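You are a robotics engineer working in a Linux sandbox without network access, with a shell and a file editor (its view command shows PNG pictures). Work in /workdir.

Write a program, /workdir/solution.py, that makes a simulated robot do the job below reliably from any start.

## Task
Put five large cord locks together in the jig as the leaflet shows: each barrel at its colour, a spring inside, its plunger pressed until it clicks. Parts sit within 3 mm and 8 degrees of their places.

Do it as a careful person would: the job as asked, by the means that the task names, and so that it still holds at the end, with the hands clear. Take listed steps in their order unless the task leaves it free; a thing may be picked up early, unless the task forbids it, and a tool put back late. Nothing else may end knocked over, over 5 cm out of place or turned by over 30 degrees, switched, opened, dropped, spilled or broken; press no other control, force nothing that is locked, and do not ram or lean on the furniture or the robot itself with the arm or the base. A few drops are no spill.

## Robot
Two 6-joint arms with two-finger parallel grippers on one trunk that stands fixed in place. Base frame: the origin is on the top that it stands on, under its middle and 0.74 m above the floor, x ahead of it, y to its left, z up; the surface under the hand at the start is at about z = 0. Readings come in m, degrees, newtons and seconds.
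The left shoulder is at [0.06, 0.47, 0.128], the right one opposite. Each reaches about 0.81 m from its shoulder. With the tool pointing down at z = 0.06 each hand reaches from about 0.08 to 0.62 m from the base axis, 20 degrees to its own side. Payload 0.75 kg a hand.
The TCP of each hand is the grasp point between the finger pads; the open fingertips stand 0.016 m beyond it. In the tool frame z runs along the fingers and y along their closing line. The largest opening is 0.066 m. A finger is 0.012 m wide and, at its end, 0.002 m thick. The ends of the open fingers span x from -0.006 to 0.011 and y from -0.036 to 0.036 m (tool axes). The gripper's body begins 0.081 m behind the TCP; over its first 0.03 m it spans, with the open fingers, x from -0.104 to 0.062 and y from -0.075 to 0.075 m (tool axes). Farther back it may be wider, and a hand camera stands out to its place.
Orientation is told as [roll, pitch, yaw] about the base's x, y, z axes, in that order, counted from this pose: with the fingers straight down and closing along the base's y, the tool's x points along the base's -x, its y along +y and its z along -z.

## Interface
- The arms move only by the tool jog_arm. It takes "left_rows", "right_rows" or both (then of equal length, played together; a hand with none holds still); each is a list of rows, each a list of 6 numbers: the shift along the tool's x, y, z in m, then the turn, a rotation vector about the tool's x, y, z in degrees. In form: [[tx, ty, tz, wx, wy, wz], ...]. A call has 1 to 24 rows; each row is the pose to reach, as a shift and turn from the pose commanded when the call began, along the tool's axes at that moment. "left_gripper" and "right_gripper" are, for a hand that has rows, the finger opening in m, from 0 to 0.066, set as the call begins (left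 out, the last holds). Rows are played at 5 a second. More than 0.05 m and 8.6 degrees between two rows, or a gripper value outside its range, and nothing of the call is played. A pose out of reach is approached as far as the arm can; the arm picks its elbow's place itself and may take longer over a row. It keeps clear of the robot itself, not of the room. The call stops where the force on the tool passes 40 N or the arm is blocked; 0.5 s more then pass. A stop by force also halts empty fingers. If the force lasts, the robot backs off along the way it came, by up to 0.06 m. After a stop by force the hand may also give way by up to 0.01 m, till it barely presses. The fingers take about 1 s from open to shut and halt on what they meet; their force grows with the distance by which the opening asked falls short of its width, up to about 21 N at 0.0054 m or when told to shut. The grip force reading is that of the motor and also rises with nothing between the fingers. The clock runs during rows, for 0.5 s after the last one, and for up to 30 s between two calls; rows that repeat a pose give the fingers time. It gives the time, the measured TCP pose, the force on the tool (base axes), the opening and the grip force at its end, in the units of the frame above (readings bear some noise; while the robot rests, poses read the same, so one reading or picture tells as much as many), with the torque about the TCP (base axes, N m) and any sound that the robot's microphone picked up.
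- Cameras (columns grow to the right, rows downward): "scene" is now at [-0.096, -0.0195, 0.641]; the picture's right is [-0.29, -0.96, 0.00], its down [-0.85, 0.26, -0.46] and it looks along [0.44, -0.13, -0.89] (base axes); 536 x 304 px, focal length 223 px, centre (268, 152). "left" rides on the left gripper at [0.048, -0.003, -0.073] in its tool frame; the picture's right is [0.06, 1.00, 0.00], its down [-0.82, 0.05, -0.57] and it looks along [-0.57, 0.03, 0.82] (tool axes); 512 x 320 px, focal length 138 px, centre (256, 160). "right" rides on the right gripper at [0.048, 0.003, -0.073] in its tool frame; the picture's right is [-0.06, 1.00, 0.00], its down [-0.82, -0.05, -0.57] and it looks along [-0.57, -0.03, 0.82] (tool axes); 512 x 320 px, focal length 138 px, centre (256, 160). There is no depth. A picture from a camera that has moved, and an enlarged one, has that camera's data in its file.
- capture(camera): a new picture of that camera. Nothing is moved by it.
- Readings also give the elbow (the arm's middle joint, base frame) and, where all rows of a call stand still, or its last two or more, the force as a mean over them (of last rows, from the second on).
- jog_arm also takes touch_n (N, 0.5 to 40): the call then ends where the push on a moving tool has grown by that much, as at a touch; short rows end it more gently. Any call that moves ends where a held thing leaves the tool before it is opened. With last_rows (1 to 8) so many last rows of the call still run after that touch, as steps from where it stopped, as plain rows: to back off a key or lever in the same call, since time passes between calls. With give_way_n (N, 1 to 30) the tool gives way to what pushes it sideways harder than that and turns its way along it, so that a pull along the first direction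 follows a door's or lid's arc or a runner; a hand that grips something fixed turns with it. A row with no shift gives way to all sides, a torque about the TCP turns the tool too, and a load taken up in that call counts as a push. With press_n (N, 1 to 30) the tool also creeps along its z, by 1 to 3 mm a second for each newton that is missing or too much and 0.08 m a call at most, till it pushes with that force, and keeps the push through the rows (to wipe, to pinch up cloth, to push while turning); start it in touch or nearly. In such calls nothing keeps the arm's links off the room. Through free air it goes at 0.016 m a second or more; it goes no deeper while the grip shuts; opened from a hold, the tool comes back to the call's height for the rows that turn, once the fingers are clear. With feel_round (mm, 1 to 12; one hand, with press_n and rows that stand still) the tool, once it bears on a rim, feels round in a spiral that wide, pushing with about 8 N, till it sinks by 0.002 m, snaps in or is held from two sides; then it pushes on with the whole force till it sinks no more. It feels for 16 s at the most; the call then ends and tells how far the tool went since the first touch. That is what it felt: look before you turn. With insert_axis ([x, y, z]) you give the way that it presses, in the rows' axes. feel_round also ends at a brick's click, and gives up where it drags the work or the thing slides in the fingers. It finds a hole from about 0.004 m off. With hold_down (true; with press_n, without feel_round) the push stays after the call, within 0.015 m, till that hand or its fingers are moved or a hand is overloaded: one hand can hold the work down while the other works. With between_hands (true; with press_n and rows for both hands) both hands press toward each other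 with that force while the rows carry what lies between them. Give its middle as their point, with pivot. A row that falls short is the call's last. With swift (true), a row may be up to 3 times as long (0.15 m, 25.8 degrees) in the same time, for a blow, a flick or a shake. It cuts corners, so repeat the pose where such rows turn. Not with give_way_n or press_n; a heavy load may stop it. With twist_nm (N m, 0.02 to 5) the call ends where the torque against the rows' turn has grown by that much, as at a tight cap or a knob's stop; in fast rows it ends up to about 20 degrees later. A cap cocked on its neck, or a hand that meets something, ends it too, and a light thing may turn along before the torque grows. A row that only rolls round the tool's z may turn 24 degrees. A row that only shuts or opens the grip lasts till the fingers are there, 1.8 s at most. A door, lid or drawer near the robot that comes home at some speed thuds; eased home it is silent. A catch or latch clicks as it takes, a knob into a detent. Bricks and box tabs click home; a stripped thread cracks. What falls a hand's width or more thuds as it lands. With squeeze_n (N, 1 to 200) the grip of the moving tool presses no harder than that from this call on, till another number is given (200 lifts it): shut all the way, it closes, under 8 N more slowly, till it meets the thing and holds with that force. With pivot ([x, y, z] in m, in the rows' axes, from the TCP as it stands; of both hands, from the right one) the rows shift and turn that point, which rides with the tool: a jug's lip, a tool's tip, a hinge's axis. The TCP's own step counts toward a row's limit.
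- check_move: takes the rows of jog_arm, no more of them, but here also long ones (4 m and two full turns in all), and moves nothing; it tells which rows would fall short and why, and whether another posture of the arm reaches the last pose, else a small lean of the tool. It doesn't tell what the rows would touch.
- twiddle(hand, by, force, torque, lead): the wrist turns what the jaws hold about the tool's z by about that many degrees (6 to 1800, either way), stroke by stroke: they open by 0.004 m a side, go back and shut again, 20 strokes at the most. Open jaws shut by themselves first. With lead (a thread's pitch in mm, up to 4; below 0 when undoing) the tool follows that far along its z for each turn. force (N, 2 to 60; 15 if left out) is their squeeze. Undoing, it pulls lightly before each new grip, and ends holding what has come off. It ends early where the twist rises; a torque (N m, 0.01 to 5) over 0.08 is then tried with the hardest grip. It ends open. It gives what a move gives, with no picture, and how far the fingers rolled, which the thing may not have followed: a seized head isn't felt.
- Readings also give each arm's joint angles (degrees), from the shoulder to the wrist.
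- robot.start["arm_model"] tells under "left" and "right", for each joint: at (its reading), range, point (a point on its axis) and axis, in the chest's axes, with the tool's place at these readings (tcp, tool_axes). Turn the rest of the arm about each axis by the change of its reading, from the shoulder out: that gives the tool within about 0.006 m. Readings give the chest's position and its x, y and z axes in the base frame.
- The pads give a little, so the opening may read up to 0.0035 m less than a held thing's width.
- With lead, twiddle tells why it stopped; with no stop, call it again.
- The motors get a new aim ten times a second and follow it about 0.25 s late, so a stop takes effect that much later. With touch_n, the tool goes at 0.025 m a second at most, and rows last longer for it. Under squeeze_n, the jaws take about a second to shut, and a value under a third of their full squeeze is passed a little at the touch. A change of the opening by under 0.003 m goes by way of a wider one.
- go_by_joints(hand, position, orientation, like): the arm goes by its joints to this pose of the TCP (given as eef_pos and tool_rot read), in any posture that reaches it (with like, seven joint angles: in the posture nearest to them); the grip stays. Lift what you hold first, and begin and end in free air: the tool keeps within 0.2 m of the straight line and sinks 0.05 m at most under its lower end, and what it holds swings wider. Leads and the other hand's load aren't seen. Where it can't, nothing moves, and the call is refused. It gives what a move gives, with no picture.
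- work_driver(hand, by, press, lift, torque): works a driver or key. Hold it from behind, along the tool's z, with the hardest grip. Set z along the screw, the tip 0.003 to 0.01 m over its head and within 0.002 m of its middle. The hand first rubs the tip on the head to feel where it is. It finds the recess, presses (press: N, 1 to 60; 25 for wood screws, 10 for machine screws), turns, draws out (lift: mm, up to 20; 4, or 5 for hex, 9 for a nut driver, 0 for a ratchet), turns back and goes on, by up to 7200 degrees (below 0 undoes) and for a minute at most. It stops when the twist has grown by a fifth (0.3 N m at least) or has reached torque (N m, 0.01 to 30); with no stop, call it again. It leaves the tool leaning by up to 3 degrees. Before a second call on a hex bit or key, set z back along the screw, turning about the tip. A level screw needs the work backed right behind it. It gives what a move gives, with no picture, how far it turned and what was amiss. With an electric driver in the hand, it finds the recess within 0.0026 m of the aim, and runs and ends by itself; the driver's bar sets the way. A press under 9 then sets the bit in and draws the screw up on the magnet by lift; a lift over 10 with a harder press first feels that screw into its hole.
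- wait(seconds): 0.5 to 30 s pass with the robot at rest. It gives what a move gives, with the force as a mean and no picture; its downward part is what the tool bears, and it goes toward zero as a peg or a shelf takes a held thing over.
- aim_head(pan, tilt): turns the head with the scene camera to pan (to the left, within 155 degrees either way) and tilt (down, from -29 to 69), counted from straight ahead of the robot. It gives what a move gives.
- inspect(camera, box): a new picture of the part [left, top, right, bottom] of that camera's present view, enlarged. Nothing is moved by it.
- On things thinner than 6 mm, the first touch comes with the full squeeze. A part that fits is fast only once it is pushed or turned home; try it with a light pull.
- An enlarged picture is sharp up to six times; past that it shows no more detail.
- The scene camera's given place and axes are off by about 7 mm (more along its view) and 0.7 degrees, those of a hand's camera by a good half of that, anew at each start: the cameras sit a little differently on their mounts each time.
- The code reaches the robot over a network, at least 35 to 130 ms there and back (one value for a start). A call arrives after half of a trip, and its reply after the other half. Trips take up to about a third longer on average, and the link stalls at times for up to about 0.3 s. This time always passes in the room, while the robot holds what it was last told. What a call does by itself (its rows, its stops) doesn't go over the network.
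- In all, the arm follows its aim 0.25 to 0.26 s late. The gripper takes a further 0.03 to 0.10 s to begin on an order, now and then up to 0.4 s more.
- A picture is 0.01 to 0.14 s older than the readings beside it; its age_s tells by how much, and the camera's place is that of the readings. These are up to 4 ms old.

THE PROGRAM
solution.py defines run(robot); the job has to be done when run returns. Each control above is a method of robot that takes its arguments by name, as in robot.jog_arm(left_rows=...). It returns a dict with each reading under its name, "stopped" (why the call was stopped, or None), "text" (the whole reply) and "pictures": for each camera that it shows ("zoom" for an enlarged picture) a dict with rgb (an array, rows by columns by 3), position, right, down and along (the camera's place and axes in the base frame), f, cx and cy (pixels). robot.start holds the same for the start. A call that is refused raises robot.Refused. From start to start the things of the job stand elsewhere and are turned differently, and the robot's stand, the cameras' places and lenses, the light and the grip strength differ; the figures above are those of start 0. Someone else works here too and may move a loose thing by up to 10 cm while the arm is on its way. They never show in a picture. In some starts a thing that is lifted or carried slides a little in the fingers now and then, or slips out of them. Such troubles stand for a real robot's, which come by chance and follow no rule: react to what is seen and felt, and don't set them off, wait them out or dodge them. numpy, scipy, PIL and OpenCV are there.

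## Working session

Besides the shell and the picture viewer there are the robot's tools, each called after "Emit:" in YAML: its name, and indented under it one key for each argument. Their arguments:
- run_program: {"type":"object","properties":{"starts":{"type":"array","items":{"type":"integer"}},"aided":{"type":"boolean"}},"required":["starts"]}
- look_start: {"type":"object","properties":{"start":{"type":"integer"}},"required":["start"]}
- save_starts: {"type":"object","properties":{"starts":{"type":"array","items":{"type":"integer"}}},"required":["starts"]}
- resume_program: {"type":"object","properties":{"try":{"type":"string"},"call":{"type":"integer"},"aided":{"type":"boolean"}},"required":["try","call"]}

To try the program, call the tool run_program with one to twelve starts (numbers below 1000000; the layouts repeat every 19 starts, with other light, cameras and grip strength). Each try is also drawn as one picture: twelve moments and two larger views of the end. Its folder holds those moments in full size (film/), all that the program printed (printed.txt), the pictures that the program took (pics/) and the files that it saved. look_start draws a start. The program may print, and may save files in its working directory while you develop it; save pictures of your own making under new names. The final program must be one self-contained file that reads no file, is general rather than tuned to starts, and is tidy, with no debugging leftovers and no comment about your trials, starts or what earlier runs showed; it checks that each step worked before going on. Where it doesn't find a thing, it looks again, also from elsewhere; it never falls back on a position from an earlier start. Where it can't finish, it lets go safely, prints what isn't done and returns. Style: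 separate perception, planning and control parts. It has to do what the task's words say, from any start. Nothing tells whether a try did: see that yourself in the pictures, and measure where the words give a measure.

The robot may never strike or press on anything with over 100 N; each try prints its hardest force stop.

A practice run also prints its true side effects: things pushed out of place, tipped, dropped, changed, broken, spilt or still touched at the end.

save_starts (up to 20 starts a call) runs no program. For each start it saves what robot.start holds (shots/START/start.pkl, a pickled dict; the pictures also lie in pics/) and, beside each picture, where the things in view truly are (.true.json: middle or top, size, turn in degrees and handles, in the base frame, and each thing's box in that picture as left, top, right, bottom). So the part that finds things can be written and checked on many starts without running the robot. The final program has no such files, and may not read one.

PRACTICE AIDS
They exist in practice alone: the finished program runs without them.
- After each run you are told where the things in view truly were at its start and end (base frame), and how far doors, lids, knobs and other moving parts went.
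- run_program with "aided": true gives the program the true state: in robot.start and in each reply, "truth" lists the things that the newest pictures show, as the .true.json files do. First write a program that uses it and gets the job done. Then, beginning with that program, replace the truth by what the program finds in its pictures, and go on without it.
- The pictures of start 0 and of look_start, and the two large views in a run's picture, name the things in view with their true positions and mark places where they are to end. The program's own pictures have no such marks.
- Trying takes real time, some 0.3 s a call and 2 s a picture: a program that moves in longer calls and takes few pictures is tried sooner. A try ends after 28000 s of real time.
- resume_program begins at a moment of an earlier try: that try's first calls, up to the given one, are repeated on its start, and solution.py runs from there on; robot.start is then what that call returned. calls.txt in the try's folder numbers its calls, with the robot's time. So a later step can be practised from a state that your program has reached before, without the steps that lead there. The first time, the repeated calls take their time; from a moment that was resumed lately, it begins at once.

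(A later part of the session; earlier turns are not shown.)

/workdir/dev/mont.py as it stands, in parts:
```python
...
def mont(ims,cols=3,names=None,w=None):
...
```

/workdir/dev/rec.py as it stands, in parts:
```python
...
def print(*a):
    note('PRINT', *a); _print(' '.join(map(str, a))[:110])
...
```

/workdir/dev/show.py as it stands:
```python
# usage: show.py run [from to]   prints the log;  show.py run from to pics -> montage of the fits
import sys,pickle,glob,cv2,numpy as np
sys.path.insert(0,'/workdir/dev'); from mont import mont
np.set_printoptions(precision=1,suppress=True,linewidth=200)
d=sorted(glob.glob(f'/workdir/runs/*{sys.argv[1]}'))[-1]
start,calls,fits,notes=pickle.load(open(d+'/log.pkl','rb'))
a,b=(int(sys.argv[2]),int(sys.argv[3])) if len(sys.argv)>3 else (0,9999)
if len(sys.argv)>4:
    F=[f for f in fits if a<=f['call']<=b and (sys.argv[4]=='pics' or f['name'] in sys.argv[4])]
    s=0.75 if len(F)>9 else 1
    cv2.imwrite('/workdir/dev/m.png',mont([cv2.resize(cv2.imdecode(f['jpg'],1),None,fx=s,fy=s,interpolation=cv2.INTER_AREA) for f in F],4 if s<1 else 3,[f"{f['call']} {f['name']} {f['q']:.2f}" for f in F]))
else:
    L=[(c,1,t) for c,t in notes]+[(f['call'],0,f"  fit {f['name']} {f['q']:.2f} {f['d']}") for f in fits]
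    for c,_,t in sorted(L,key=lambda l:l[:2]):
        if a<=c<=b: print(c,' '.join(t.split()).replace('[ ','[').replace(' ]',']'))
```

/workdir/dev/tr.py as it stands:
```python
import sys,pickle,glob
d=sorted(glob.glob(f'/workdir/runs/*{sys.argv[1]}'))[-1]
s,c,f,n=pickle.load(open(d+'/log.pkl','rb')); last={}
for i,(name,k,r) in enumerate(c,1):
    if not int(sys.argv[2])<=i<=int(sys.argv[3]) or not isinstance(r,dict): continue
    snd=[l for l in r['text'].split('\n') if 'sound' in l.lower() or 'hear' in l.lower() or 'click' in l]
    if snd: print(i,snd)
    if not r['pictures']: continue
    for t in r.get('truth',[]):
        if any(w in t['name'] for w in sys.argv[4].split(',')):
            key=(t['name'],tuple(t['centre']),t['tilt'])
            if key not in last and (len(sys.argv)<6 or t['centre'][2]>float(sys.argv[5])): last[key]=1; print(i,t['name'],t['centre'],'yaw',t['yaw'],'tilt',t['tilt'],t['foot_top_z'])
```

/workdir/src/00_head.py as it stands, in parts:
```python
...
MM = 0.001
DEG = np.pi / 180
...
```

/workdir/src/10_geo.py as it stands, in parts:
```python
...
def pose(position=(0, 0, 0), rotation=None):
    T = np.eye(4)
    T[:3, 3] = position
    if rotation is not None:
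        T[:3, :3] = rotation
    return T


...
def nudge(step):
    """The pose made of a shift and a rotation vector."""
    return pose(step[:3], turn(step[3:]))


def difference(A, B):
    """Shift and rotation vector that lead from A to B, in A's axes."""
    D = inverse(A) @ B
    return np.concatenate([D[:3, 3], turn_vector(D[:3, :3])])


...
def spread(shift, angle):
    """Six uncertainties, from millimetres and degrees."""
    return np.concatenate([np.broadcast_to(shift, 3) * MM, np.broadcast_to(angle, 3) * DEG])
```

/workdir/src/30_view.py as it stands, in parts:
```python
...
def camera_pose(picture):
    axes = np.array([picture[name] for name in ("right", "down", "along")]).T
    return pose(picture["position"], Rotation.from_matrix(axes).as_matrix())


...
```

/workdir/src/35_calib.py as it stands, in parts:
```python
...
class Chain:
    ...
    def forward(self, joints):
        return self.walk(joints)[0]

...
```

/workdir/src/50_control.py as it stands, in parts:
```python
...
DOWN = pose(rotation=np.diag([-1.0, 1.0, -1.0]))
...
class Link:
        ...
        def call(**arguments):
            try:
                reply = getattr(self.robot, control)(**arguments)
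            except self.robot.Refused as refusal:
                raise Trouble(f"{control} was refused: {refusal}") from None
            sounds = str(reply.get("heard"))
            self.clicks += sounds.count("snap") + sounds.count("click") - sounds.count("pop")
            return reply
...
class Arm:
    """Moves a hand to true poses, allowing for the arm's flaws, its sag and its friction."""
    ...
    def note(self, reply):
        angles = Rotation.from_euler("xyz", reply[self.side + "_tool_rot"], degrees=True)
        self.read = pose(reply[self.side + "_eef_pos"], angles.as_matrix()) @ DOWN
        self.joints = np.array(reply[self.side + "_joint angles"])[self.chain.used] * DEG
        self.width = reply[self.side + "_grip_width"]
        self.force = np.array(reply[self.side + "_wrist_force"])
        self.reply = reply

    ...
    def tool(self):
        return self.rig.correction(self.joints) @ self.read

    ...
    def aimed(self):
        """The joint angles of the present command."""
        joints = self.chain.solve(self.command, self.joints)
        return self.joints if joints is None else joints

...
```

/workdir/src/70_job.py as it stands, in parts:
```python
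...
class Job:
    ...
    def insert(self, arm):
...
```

View /workdir/runs/018_start0/film.png

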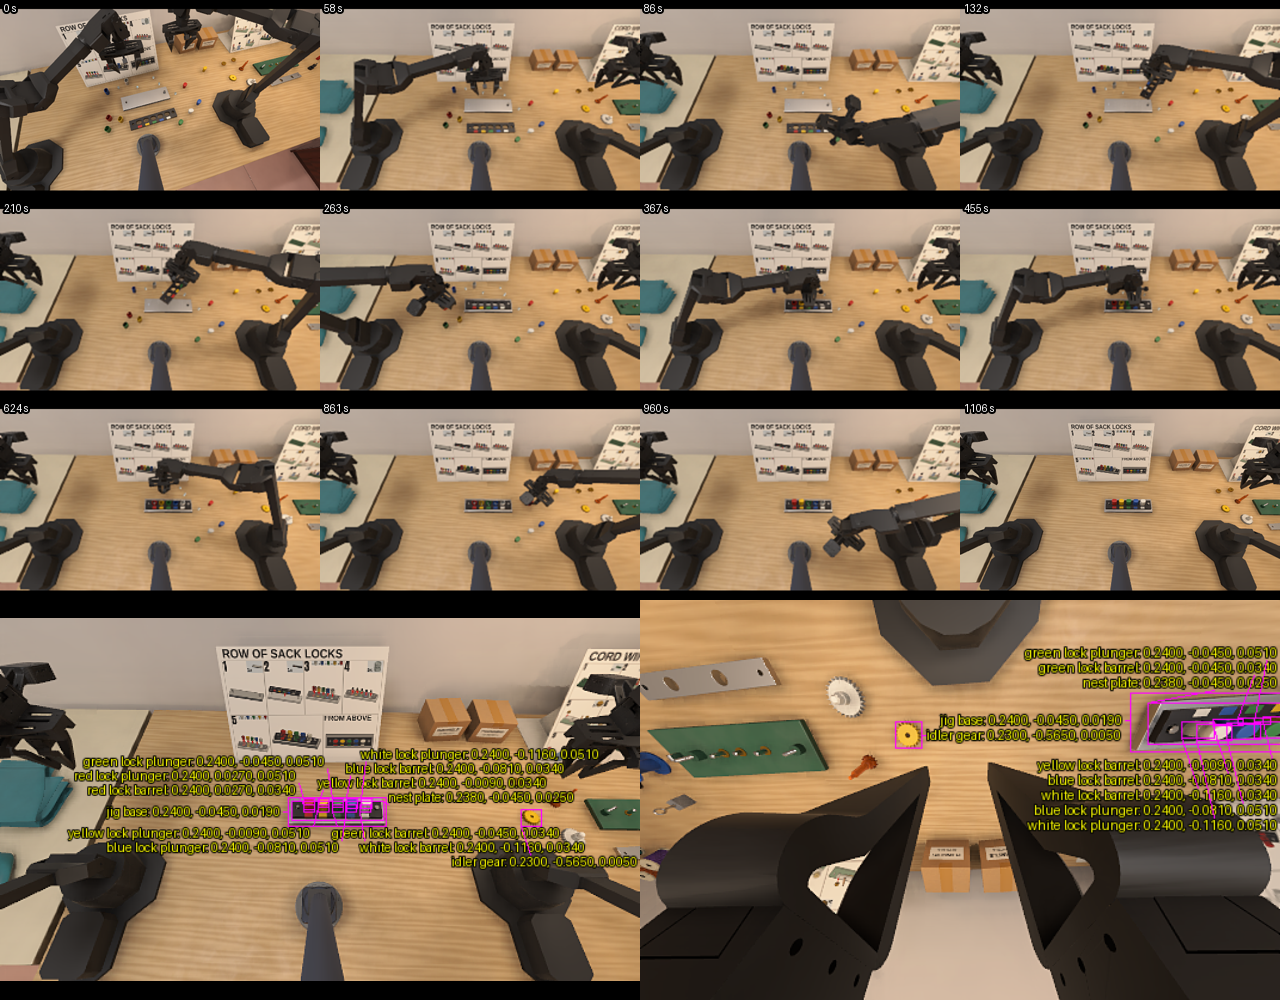

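```bash
cd /workdir && S="python3 dev/show.py"; $S 018_start0 56 64 | cut -c1-130; echo; $S 018_start1 425 437 | cut -c1-130;  python3 dev/tr.py 018_start1 425 437 "green lock plunger"; echo; $S 018_start2 447 457 | cut -c1-130; python3 dev/tr.py 018_start2 447 457 "red lock plunger"; echo; $S 018_start4 140 149 | cut -c1-130; python3 - <<'E'
import pickle
s,c,f,n=pickle.load(open('/workdir/runs/018_start3/log.pkl','rb'))
print([l for l in c[42][2]['text'].split('\n') if 'reach' in l or 'right_joint' in l or 'right_eef' in l], len(c[42][1]['right_rows']))
E
cat > dev/ov.py <<'E'
# usage: ov.py scale run:call[:name]...   overlays of these fits
import sys,pickle,glob,cv2,numpy as np
sys.path.insert(0,'/workdir/dev'); from mont import mont
s=float(sys.argv[1]); ims=[]; names=[]; cache={}
for a in sys.argv[2:]:
    r,cs,*nm=a.split(':'); d=sorted(glob.glob(f'/workdir/runs/*{r}'))[-1]
    if d not in cache: cache[d]=pickle.load(open(d+'/log.pkl','rb'))[2]
    for c in map(int,cs.split(',')):
        for f in cache[d]:
            if f['call']==c and (not nm or nm[0] in f['name']):
                ims.append(cv2.resize(cv2.imdecode(f['jpg'],1),None,fx=s,fy=s,interpolation=cv2.INTER_AREA)); names.append(f"{r} {c} {f['name']} {f['q']:.2f}")
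cv2.imwrite('/workdir/dev/m.png',mont(ims,min(len(ims),int(1560//ims[0].shape[1])),names))
E
python3 dev/ov.py 1 018_start0:63 018_start3:40,42 018_start4:148 018_start5:246
```

```text
56 glide r [0.6 -2.9 0.8] [0.1 0.2 0.1] F [0.3 0.5 2.6] w 60.1
57 glide r [0.9 -3. -0.4] [-0.5 0.2 0.3] F [-1.8 -10.8 10.1] w 59.7
59 glide r [-1.4 -3.2 1.] [-0.6 1. 0.] F [-0.7 2.9 -5.7] w 46.9
60 fit nest plate 0.79 [0.3 0.9 0.7 -0.3 0.8 -0.1]
60 held [0.1 -0.2 11.9] [-19. 0.3]
61 land r [-2.9 -1.6 -5.] [-0.1 0.7 -0.2] q [71. 9. 105. 5. 49. -21.]
62 fit nest plate 0.81 [0. -0.2 -0. -0.2 -0.1 0.1]
62 held [0.1 -0. 11.9] [-19. 0.1]
63 fit base 0.00 [0. 0. 0. 0. 0. 0.]
63 PRINT Again: the base isn't where it was.

425 glide r [-0.4 -0.8 -8.1] [0.3 -0.6 -0.2] F [5.6 11.7 5.2] w 18.5
426 glide r [0.1 -0. 1.6] [-0.1 0.1 -0.1] F [3.9 6.8 10.5] w 18.5
427 glide r [0.2 0.2 4.4] [-0.2 0.4 -0.1] F [3.5 5.9 14.] w 18.5
428 glide r [0.2 0.8 7.4] [-0.3 0.6 -0.1] F [2.2 5. 14.6] w 18.5
429 glide r [0.2 1.1 10.4] [-0.4 0.7 -0.1] F [1. 2.2 16.4] w 18.5
430 glide r [0.1 1.1 13.3] [-0.5 1. -0.1] F [0. 1.3 18.2] w 18.5
431 glide r [0.2 1.5 16.2] [-0.6 1.4 -0.1] F [-0.1 0.7 20.6] w 18.5
432 glide r [0.3 1.9 19.1] [-0.7 1.5 -0.1] F [-1.6 -2.6 22.6] w 18.7
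433 glide r [0.9 2.7 22.] [-0.8 1.8 -0.1] F [-1.4 0. 23.6] w 18.7
435 glide r [-0.5 -2.9 -2.3] [0.6 -1.1 -0.1] F [2.5 5. -3.] w 32.6
436 fit jig 0.75 [-0.1 0.3 0.7 0.3 0.3 0.]
436 fit jig 0.87 [-0.4 0.1 1. 0. 0.1 0.]
436 SEATED green plunger True False
436 PLAN blue plunger right cost 0.1 lean 0 at [270.5 -316.6]
425 ['heard: snap']
436 green lock plunger [0.34, 0.005, 0.051] yaw -90.0 tilt 0 [0.035, 0.067]

447 glide r [-0.4 0.2 3.5] [-0.1 0.7 0.3] F [4.6 6.1 9.6] w 18.5
448 glide r [-0.1 0.5 6.5] [-0.2 0.9 0.3] F [2.8 4.4 10.9] w 18.5
449 glide r [-0. 0.9 9.4] [-0.3 1.1 0.2] F [2.6 2.5 12.5] w 18.5
450 glide r [0. 1.4 12.4] [-0.3 1.3 0.1] F [0.2 -0.5 14.1] w 18.5
451 glide r [0. 1.4 15.4] [-0.5 1.6 0.1] F [0.6 0.3 15.4] w 18.5
452 glide r [0.1 2. 18.4] [-0.6 1.7 0.] F [-2.1 -2.5 17.2] w 18.5
453 glide r [0.3 2.8 21.3] [-0.6 1.9 -0.] F [-3.6 -5.4 18.5] w 18.5
455 glide r [-2.3 -2.6 -5.3] [0.9 -1.2 -0.3] F [0.5 1.1 -4.9] w 33.7
456 fit jig 0.67 [-0.3 -0.9 0.3 -0.8 -0.4 -0.1]
456 fit jig 0.74 [-0.1 0.1 1.3 -0. 0. -0.]
456 SEATED red plunger True False
456 PLAN yellow plunger right cost 0.4 lean 10 at [486.9 -249.3]
457 land r [0.3 0.9 -3.3] [0.2 -0.4 -0.2] q [23. 23. 83. 9. 72. 115.]
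456 red lock plunger [0.34, 0.078, 0.051] yaw -91.0 tilt 0 [0.035, 0.067]

140 fit jig 0.70 [-0.2 0.2 0.1 -0.1 0.2 0.1]
141 land l [0.2 -0.6 -0.6] [0.2 0.1 0.1] q [68. 28. 80. -1. 70. -19.]
142 fit barrel 0.63 [-0.1 -0.2 0. 0. -0.1 0.1]
142 held [4. -1.6 19.7] [-1.6 0.2]
143 fit jig 0.70 [0.1 -0.2 0.1 0.1 -0.2 -0.]
144 glide l [-0.6 -0.5 4.] [-0. -0.6 0.1] F [0.4 -3. 13.4] w 18.9
145 glide l [-0.4 -4.2 11.9] [-0.4 -1.9 0.3] F [0.6 -2.6 15.2] w 18.9
147 glide l [0.6 2.1 -2.3] [0.2 1. -0.2] F [0.1 -2.9 -4.4] w 32.9
148 fit jig 0.57 [0.1 -0.3 -0. -0.2 -0. -0.1]
148 fit jig 0.37 [1.9 0.3 3.4 0. 0.1 -0.1]
148 SEATED red barrel False True
148 PLAN yellow barrel left cost 0.1 lean 0 at [130.5 65.7]
['right_eef_pos: [0.1267, 0.0025, 0.1481]', 'right_joint angles: [101.7, 14.3, 0.0, 106.6, -70.7, 58.7, -118.1]', "right hand out of reach, approached as far as the arm can: row 24 (row 24: the arm would meet the robot's body; short by 0.003 m and 2.0 degrees)"] 24
```

View /workdir/dev/m.png

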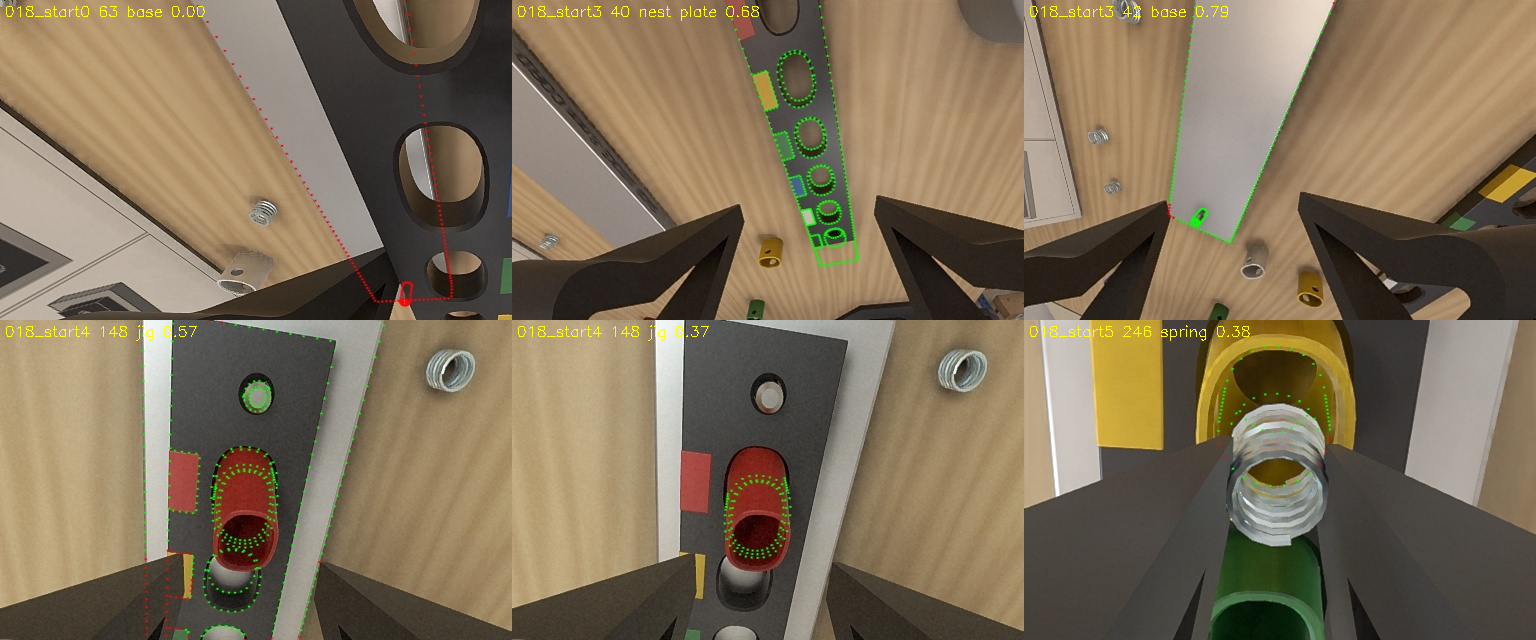

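```bash
cd /workdir && S="python3 dev/show.py"; $S 018_start4 108 144 | cut -c1-120 | grep -v "fit jig" | tail -42; $S 018_start1 416 425 | cut -c1-120; cat > dev/t3.py <<'E'
exec(open('/workdir/dev/lib.py').read())
s,c,f,n=pickle.load(open(f'/workdir/runs/{sys.argv[1]}/log.pkl','rb'))
class R: start=s
arms={k:Arm(R,k) for k in ('left','right')}
D=[]
for i,(nm,k,r) in enumerate(c,1):
    if 'left_eef_pos' in r:
        for a in arms.values(): a.note(r)
    elif k.get('camera') in arms:
        a=arms[k['camera']]; d=difference(a.read@a.mount,camera_pose(r['pictures']['zoom']))/spread(1,1); D.append(d)
print(np.abs(D).max(0),np.std(D,0))
E
python3 dev/t3.py 018_start1; python3 dev/ov.py 1 018_start4:119,142,143
```

```text
108 land l [-0.6 1. 0.1] [-0. 0.4 0.2] q [69. 28. 80. -2. 71. -19.]
109 land l [0.3 -1. -0.6] [-0. -0.2 -0.1] q [69. 28. 80. -2. 71. -19.]
110 land l [-1. 0.3 0.2] [0.2 0. -0.] q [69. 28. 80. -2. 71. -19.]
111 land l [0.2 -0.1 0.6] [-0. 0. -0.] q [69. 28. 80. -2. 71. -18.]
112 fit barrel 0.66 [-0. -0. 0.2 -0. -0. 0.2]
112 held [3.6 -1.8 20.] [-1. 0.2]
114 glide l [-0.2 -0.6 4.6] [0. -0.2 -0.2] F [-1.1 -0.2 13.2] w 18.9
115 glide l [-0.4 1.5 -1.2] [0.4 0.9 -0.2] F [2.6 -3.4 -4.] w 18.9
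116 fit barrel 0.62 [-0.3 0.4 0.2 0.1 0.2 0.]
116 held [3.7 -1.4 19.8] [-1.3 0.1]
117 land l [-0.8 1.2 -2.4] [0.1 0.6 -0.] q [69. 28. 80. -2. 71. -19.]
118 land l [-0.6 -0.3 -1.2] [-0.1 0.2 -0.] q [69. 28. 80. -2. 71. -19.]
119 fit barrel 0.57 [0.2 -0.5 -1. -0.3 0.1 0.]
119 held [3.6 -1.8 20.8] [-1.4 0.4]
121 land l [-0.5 -0.3 -1.2] [-0. 0. 0.] q [69. 28. 81. -2. 70. -19.]
122 fit barrel 0.65 [-0.2 -0. 0.9 0.2 -0.1 0.2]
122 held [3.8 -1.9 19.9] [-1.3 0.2]
124 glide l [-0.5 -0.7 4.3] [0. -0.3 0.2] F [-4.1 7. 9.5] w 18.9
125 glide l [-0.2 2.2 -0.6] [0.4 1. -0.1] F [0.6 -2. -4.2] w 18.9
126 fit barrel 0.66 [-0. 0.1 0.3 0.1 0. 0.1]
126 held [3.8 -1.8 19.6] [-1.3 0.2]
127 land l [-1.5 1.2 -2.7] [0.1 0.5 0.2] q [69. 28. 81. -2. 70. -19.]
128 land l [0.1 -0.1 -1.3] [-0. 0.2 -0.] q [68. 28. 80. -2. 70. -19.]
129 fit barrel 0.64 [0.2 0.2 -0.6 -0.3 -0. -0.7]
129 held [3.5 -1.5 20.2] [-1.3 0.4]
131 glide l [-0.2 -0.5 4.] [0.2 -0.1 0.3] F [0.6 -2.5 12.9] w 18.9
132 glide l [0.1 1.1 -1.9] [0.3 1.1 -0.1] F [1. -1.9 -4.2] w 18.9
133 fit barrel 0.59 [0. -0.2 -0.4 -0.1 0.7 0.2]
133 held [3.4 -1.8 20.7] [-1.9 0.5]
134 land l [-2.5 -0.4 -2.2] [-0. 0.7 0.3] q [69. 28. 81. -2. 70. -18.]
135 land l [1.2 2.5 -0.8] [0.2 -0. -0.1] q [68. 27. 82. -2. 69. -19.]
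136 land l [-0.6 -1.2 0.4] [-0. -0. 0.2] q [69. 27. 81. -2. 70. -19.]
137 land l [-0.3 -1.6 -0.3] [-0.1 0.1 -0.2] q [69. 28. 81. -2. 70. -18.]
138 land l [0.7 0.1 -0.2] [0.1 0.1 -0.] q [69. 27. 81. -2. 70. -19.]
139 fit barrel 0.66 [-0.5 0.4 1. 0.3 -0.2 -0.1]
139 held [3.9 -1.4 19.7] [-1.7 0.2]
141 land l [0.2 -0.6 -0.6] [0.2 0.1 0.1] q [68. 28. 80. -1. 70. -19.]
142 fit barrel 0.63 [-0.1 -0.2 0. 0. -0.1 0.1]
142 held [4. -1.6 19.7] [-1.6 0.2]
144 glide l [-0.6 -0.5 4.] [-0. -0.6 0.1] F [0.4 -3. 13.4] w 18.9
416 fit plunger 0.70 [-0.6 1.3 -0.9 -0.3 0.2 4.]
416 held [2.9 0.4 22.5] [-0.2 0.1]
417 fit jig 0.72 [0.1 0.2 0.6 -0.2 -0.5 -0.]
418 land r [-1.1 0. -4.9] [0. -0.7 -0.2] q [60. 44. 49. 1. 87. 155.]
419 land r [-0.6 -0.4 -2.] [-0.1 -0.4 -0.2] q [60. 44. 49. 1. 87. 155.]
420 land r [-0.9 -0.5 -2.5] [0.1 -0.4 0.1] q [60. 44. 49. 1. 87. 155.]
421 land r [0.6 0.9 0.6] [0.2 0.2 -0.] q [59. 44. 48. 2. 87. 155.]
422 land r [-0.1 0.2 0.4] [0.2 -0.1 0.1] q [60. 44. 48. 1. 87. 155.]
423 fit plunger 0.79 [0.4 -0.2 0. 0.2 -0.2 1.5]
423 held [2.5 0.2 22.4] [0. -0.2]
424 fit jig 0.69 [0.1 0.1 -0.6 0.2 0.4 0.2]
425 glide r [-0.4 -0.8 -8.1] [0.3 -0.6 -0.2] F [5.6 11.7 5.2] w 18.5
[1.89 2.46 1.42 0.2  0.18 0.14] [0.99 1.18 0.55 0.07 0.06 0.05]
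```

View /workdir/dev/m.png

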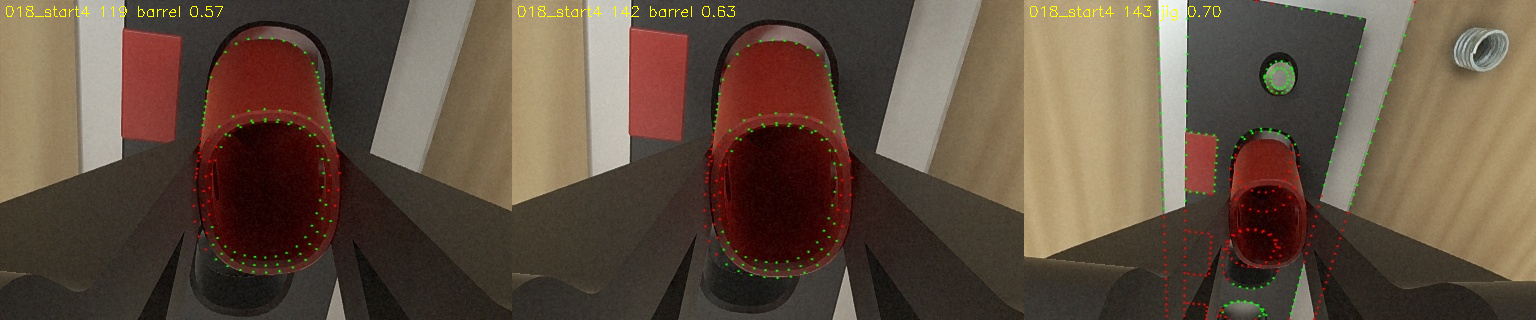

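```bash
cd /workdir && cat > dev/t3.py <<'E'
exec(open('/workdir/dev/lib.py').read())
for run in sys.argv[1:]:
  s,c,f,n=pickle.load(open(f'/workdir/runs/{run}/log.pkl','rb'))
  class R: start=s
  arms={k:Arm(R,k) for k in ('left','right')}
  D={k:[] for k in arms}
  for i,(nm,k,r) in enumerate(c,1):
    if 'left_eef_pos' in r:
        for a in arms.values(): a.note(r)
    elif k.get('camera') in arms:
        a=arms[k['camera']]; D[a.side].append((a.read,camera_pose(r['pictures']['zoom']),a.chain.forward(a.joints)))
  for side,L in D.items():
    for name,j in (('read',0),('fk',2)):
      # cam = tool.t + R m + c
      A=np.concatenate([np.c_[l[j][:3,:3],np.eye(3)] for l in L]); b=np.concatenate([l[1][:3,3]-l[j][:3,3] for l in L])
      x=np.linalg.lstsq(A,b,rcond=None)[0]; 
      x0=np.linalg.lstsq(A[:,:3],b,rcond=None)[0]
      print(run,side,name,'m',x[:3]/MM,'c',x[3:]/MM,'res',(A@x-b).reshape(-1,3).std(0)/MM,'rigid res',(A[:,:3]@x0-b).reshape(-1,3).std(0)/MM)
    print('   read-fk',np.mean([l[0][:3,3]-l[2][:3,3] for l in L],0)/MM,np.std([l[0][:3,3]-l[2][:3,3] for l in L],0)/MM, np.std([difference(l[0],l[2])[3:] for l in L],0)/DEG)
E
python3 dev/t3.py 018_start1 018_start4 018_start0
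```

```text
018_start1 left read m [ 47.72  -2.85 -72.99] c [-1.27  0.24 -0.23] res [0.14 0.16 0.18] rigid res [0.3  0.21 0.17]
018_start1 left fk m [ 47.71  -2.83 -72.88] c [-1.45  0.13 -0.08] res [0.23 0.19 0.31] rigid res [0.37 0.25 0.31]
   read-fk [-0.18 -0.13  0.06] [0.24 0.23 0.31] [0.04 0.05 0.06]
018_start1 right read m [ 47.73   2.84 -72.97] c [0.7  0.23 1.29] res [0.16 0.16 0.19] rigid res [0.26 0.21 0.2 ]
018_start1 right fk m [ 47.75   2.83 -72.78] c [0.45 0.16 1.51] res [0.21 0.19 0.28] rigid res [0.28 0.27 0.28]
   read-fk [-0.25 -0.05  0.03] [0.21 0.25 0.28] [0.04 0.05 0.05]
018_start4 left read m [ 47.73  -2.9  -73.06] c [-0.92  0.07 -0.21] res [0.16 0.14 0.2 ] rigid res [0.24 0.16 0.21]
018_start4 left fk m [ 47.72  -2.89 -73.  ] c [-0.9   0.25 -0.2 ] res [0.28 0.18 0.34] rigid res [0.33 0.21 0.34]
   read-fk [ 0.02  0.16 -0.03] [0.28 0.2  0.34] [0.05 0.06 0.04]
018_start4 right read m [ 47.73   2.85 -72.94] c [0.5  0.22 0.99] res [0.17 0.14 0.19] rigid res [0.23 0.18 0.19]
018_start4 right fk m [ 47.7    2.92 -73.06] c [0.61 0.35 0.7 ] res [0.23 0.16 0.28] rigid res [0.28 0.2  0.29]
   read-fk [ 0.12  0.12 -0.17] [0.24 0.2  0.25] [0.04 0.05 0.05]
018_start0 left read m [ 47.97  -2.83 -72.75] c [-0.31  1.01 -0.22] res [0.18 0.17 0.32] rigid res [0.22 0.26 0.32]
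018_start0 left fk m [ 48.07  -2.87 -73.12] c [-0.31  0.91 -0.43] res [0.3  0.19 0.36] rigid res [0.31 0.27 0.36]
   read-fk [-0.01 -0.08  0.15] [0.29 0.24 0.29] [0.05 0.05 0.05]
018_start0 right read m [ 47.72   2.86 -73.04] c [ 0.47 -0.47  1.08] res [0.15 0.16 0.21] rigid res [0.22 0.23 0.22]
018_start0 right fk m [ 47.75   2.9  -72.93] c [ 0.36 -0.66  1.34] res [0.25 0.18 0.33] rigid res [0.32 0.25 0.34]
   read-fk [-0.1  -0.19  0.14] [0.23 0.23 0.24] [0.05 0.05 0.05]
```

```bash
cd /workdir && cat > dev/t4.py <<'E'
exec(open('/workdir/dev/lib.py').read())
def show(run,a0,b0):
  s,c,f,n=pickle.load(open(f'/workdir/runs/{run}/log.pkl','rb'))
  class R: start=s
  arms={k:Arm(R,k) for k in ('left','right')}
  for i,(nm,k,r) in enumerate(c,1):
    if 'left_eef_pos' not in r: continue
    for a in arms.values():
        a.note(r)
        if nm=='go_by_joints' and k['hand']==a.side: a.command=pose(k['position'],Rotation.from_euler('xyz',k['orientation'],degrees=True).as_matrix())@DOWN
        if a.side+'_rows' in k:
            rows=np.array(k[a.side+'_rows']); a.command=a.command@nudge(rows[-1]*(1,1,1,DEG,DEG,DEG))
            if a0<=i<=b0: print(i,len(rows),'t',r['clock'],'q',a.joints/DEG,'lead',(a.aimed()-a.joints)/DEG,'F',a.force,'dz',round((a.command[2,3]-a.read[2,3])/MM,1))
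for x in sys.argv[1:]:
    r,a,b=x.split(':'); show(r,int(a),int(b)); print()
E
python3 dev/t4.py 018_start1:420:428 018_start2:442:448 018_start0:53:57; for s in 0 1 2 4 5; do python3 dev/show.py 018_start$s | grep glide | awk -v s=$s '{gsub(/[\[\]]/,""); if ($6<-3.5 && $13>-2) print s,$0}'; done
```

```text
420 8 t 753.9 q [ 59.6  43.6  49.    1.2  86.9 155.2] lead [-0.25 -0.57 -0.24  0.34  0.01 -0.03] F [3.4 3.6 1.5] dz 6.8
421 8 t 756.1 q [ 59.4  43.7  48.1   1.6  87.2 154.9] lead [-0.1  -0.76  0.55 -0.02 -0.31  0.13] F [1.6 2.1 3. ] dz 5.1
422 8 t 758.3 q [ 59.5  43.7  48.3   1.4  87.4 155.1] lead [-0.14 -0.88  0.64  0.01 -0.6   0.03] F [0.  2.  3.1] dz 5.0
425 4 t 761.1 q [ 59.4  43.7  52.    1.6  83.7 156. ] lead [-0.13 -1.55  0.25 -0.03 -0.22  0.19] F [ 5.6 11.7  5.2] dz 13.3
426 4 t 762.5 q [ 59.4  43.1  53.1   1.5  82.3 156.1] lead [-0.13 -0.66  0.53  0.07 -0.5   0.09] F [ 3.9  6.8 10.5] dz 3.6
427 2 t 763.5 q [ 59.4  42.9  53.4   1.5  81.9 156.1] lead [-0.13 -0.36  0.62  0.07 -0.59  0.09] F [ 3.5  5.9 14. ] dz 0.7
428 2 t 764.5 q [ 59.4  42.8  53.6   1.5  81.6 156.1] lead [-0.13 -0.15  0.8   0.07 -0.78  0.09] F [ 2.2  5.  14.6] dz -2.3

442 8 t 793.7 q [ 59.1  45.9  47.6   9.3  72.7 145.3] lead [-0.04 -1.17  1.26  0.32 -1.04 -0.44] F [0.8 2.9 3.5] dz 5.7
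445 4 t 796.6 q [ 58.5  43.   56.9  11.9  63.4 143.2] lead [ 0.01 -1.56  0.42  0.18 -0.36 -0.27] F [ 7.1 10.8  3.7] dz 14.6
446 4 t 798.0 q [ 58.5  42.8  57.6  12.2  62.1 143. ] lead [ 0.   -0.93  0.87  0.05 -0.61 -0.45] F [5.2 6.9 7.7] dz 5.1
447 2 t 799.0 q [ 58.5  42.6  58.   12.4  61.6 143. ] lead [ 0.   -0.59  0.79 -0.09 -0.56 -0.56] F [4.6 6.1 9.6] dz 2.2
448 2 t 800.0 q [ 58.5  42.5  58.3  12.4  61.1 142.9] lead [-0.   -0.34  0.8  -0.03 -0.51 -0.57] F [ 2.8  4.4 10.9] dz -0.7

53 6 t 110.4 q [ 80.9  12.2 116.9   3.3  33.  -13.2] lead [-0.24 -0.44 -0.07  0.12  0.3   0.03] F [-0.1  0.7  3.1] dz 2.9
54 5 t 112.0 q [ 80.8  12.  116.6   2.9  33.4 -12.4] lead [-0.27 -0.45  0.16  0.61  0.05 -0.77] F [-0.5  1.5  3.2] dz 2.3
56 6 t 114.4 q [ 80.4  13.6 118.1   4.2  30.4 -14.1] lead [-0.15 -0.05 -0.18  0.87 -0.15 -0.96] F [0.3 0.5 2.6] dz 1.6
57 2 t 115.5 q [ 80.1  13.8 118.1   5.5  30.5 -15.3] lead [ 0.28  0.16 -0.52 -0.17 -0.45  0.05] F [ -1.8 -10.8  10.1] dz 2.0

0 287 glide l 0.1 2.5 -5.6 -0.6 -1.3 0. F 2.7 -8.6 -1.9 w 33.0
0 470 glide r 0.1 -0.9 -7.2 0.6 -0.6 0.3 F 4.1 9.4 4.3 w 18.8
1 209 glide l -0.5 -0.8 -6.2 -0.4 0. -0.2 F 6.5 -12.4 0.9 w 18.9
1 248 glide l -1.4 2.6 -5.1 -0.5 -0.7 0.3 F -7. 9.9 -0.6 w 24.7
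1 371 glide r 0.1 -1.3 -5.1 -0.2 0.1 0.2 F 3.1 5.5 2.3 w 18.4
1 425 glide r -0.4 -0.8 -8.1 0.3 -0.6 -0.2 F 5.6 11.7 5.2 w 18.5
2 445 glide r -0.5 -1.8 -9.1 0.3 -0.5 0.2 F 7.1 10.8 3.7 w 18.5
2 508 glide r 1.4 0. -3.9 0.2 -0.3 -0.3 F 3.4 4. 2.7 w 18.4
5 335 glide r -1.7 -3. -3.9 -0.2 -0.7 -0.2 F -8. -9.9 0.3 w 24.6
5 475 glide r -0.9 -0.1 -7.3 0.4 -0.5 0.1 F 3.8 8. 2.3 w 18.3
```

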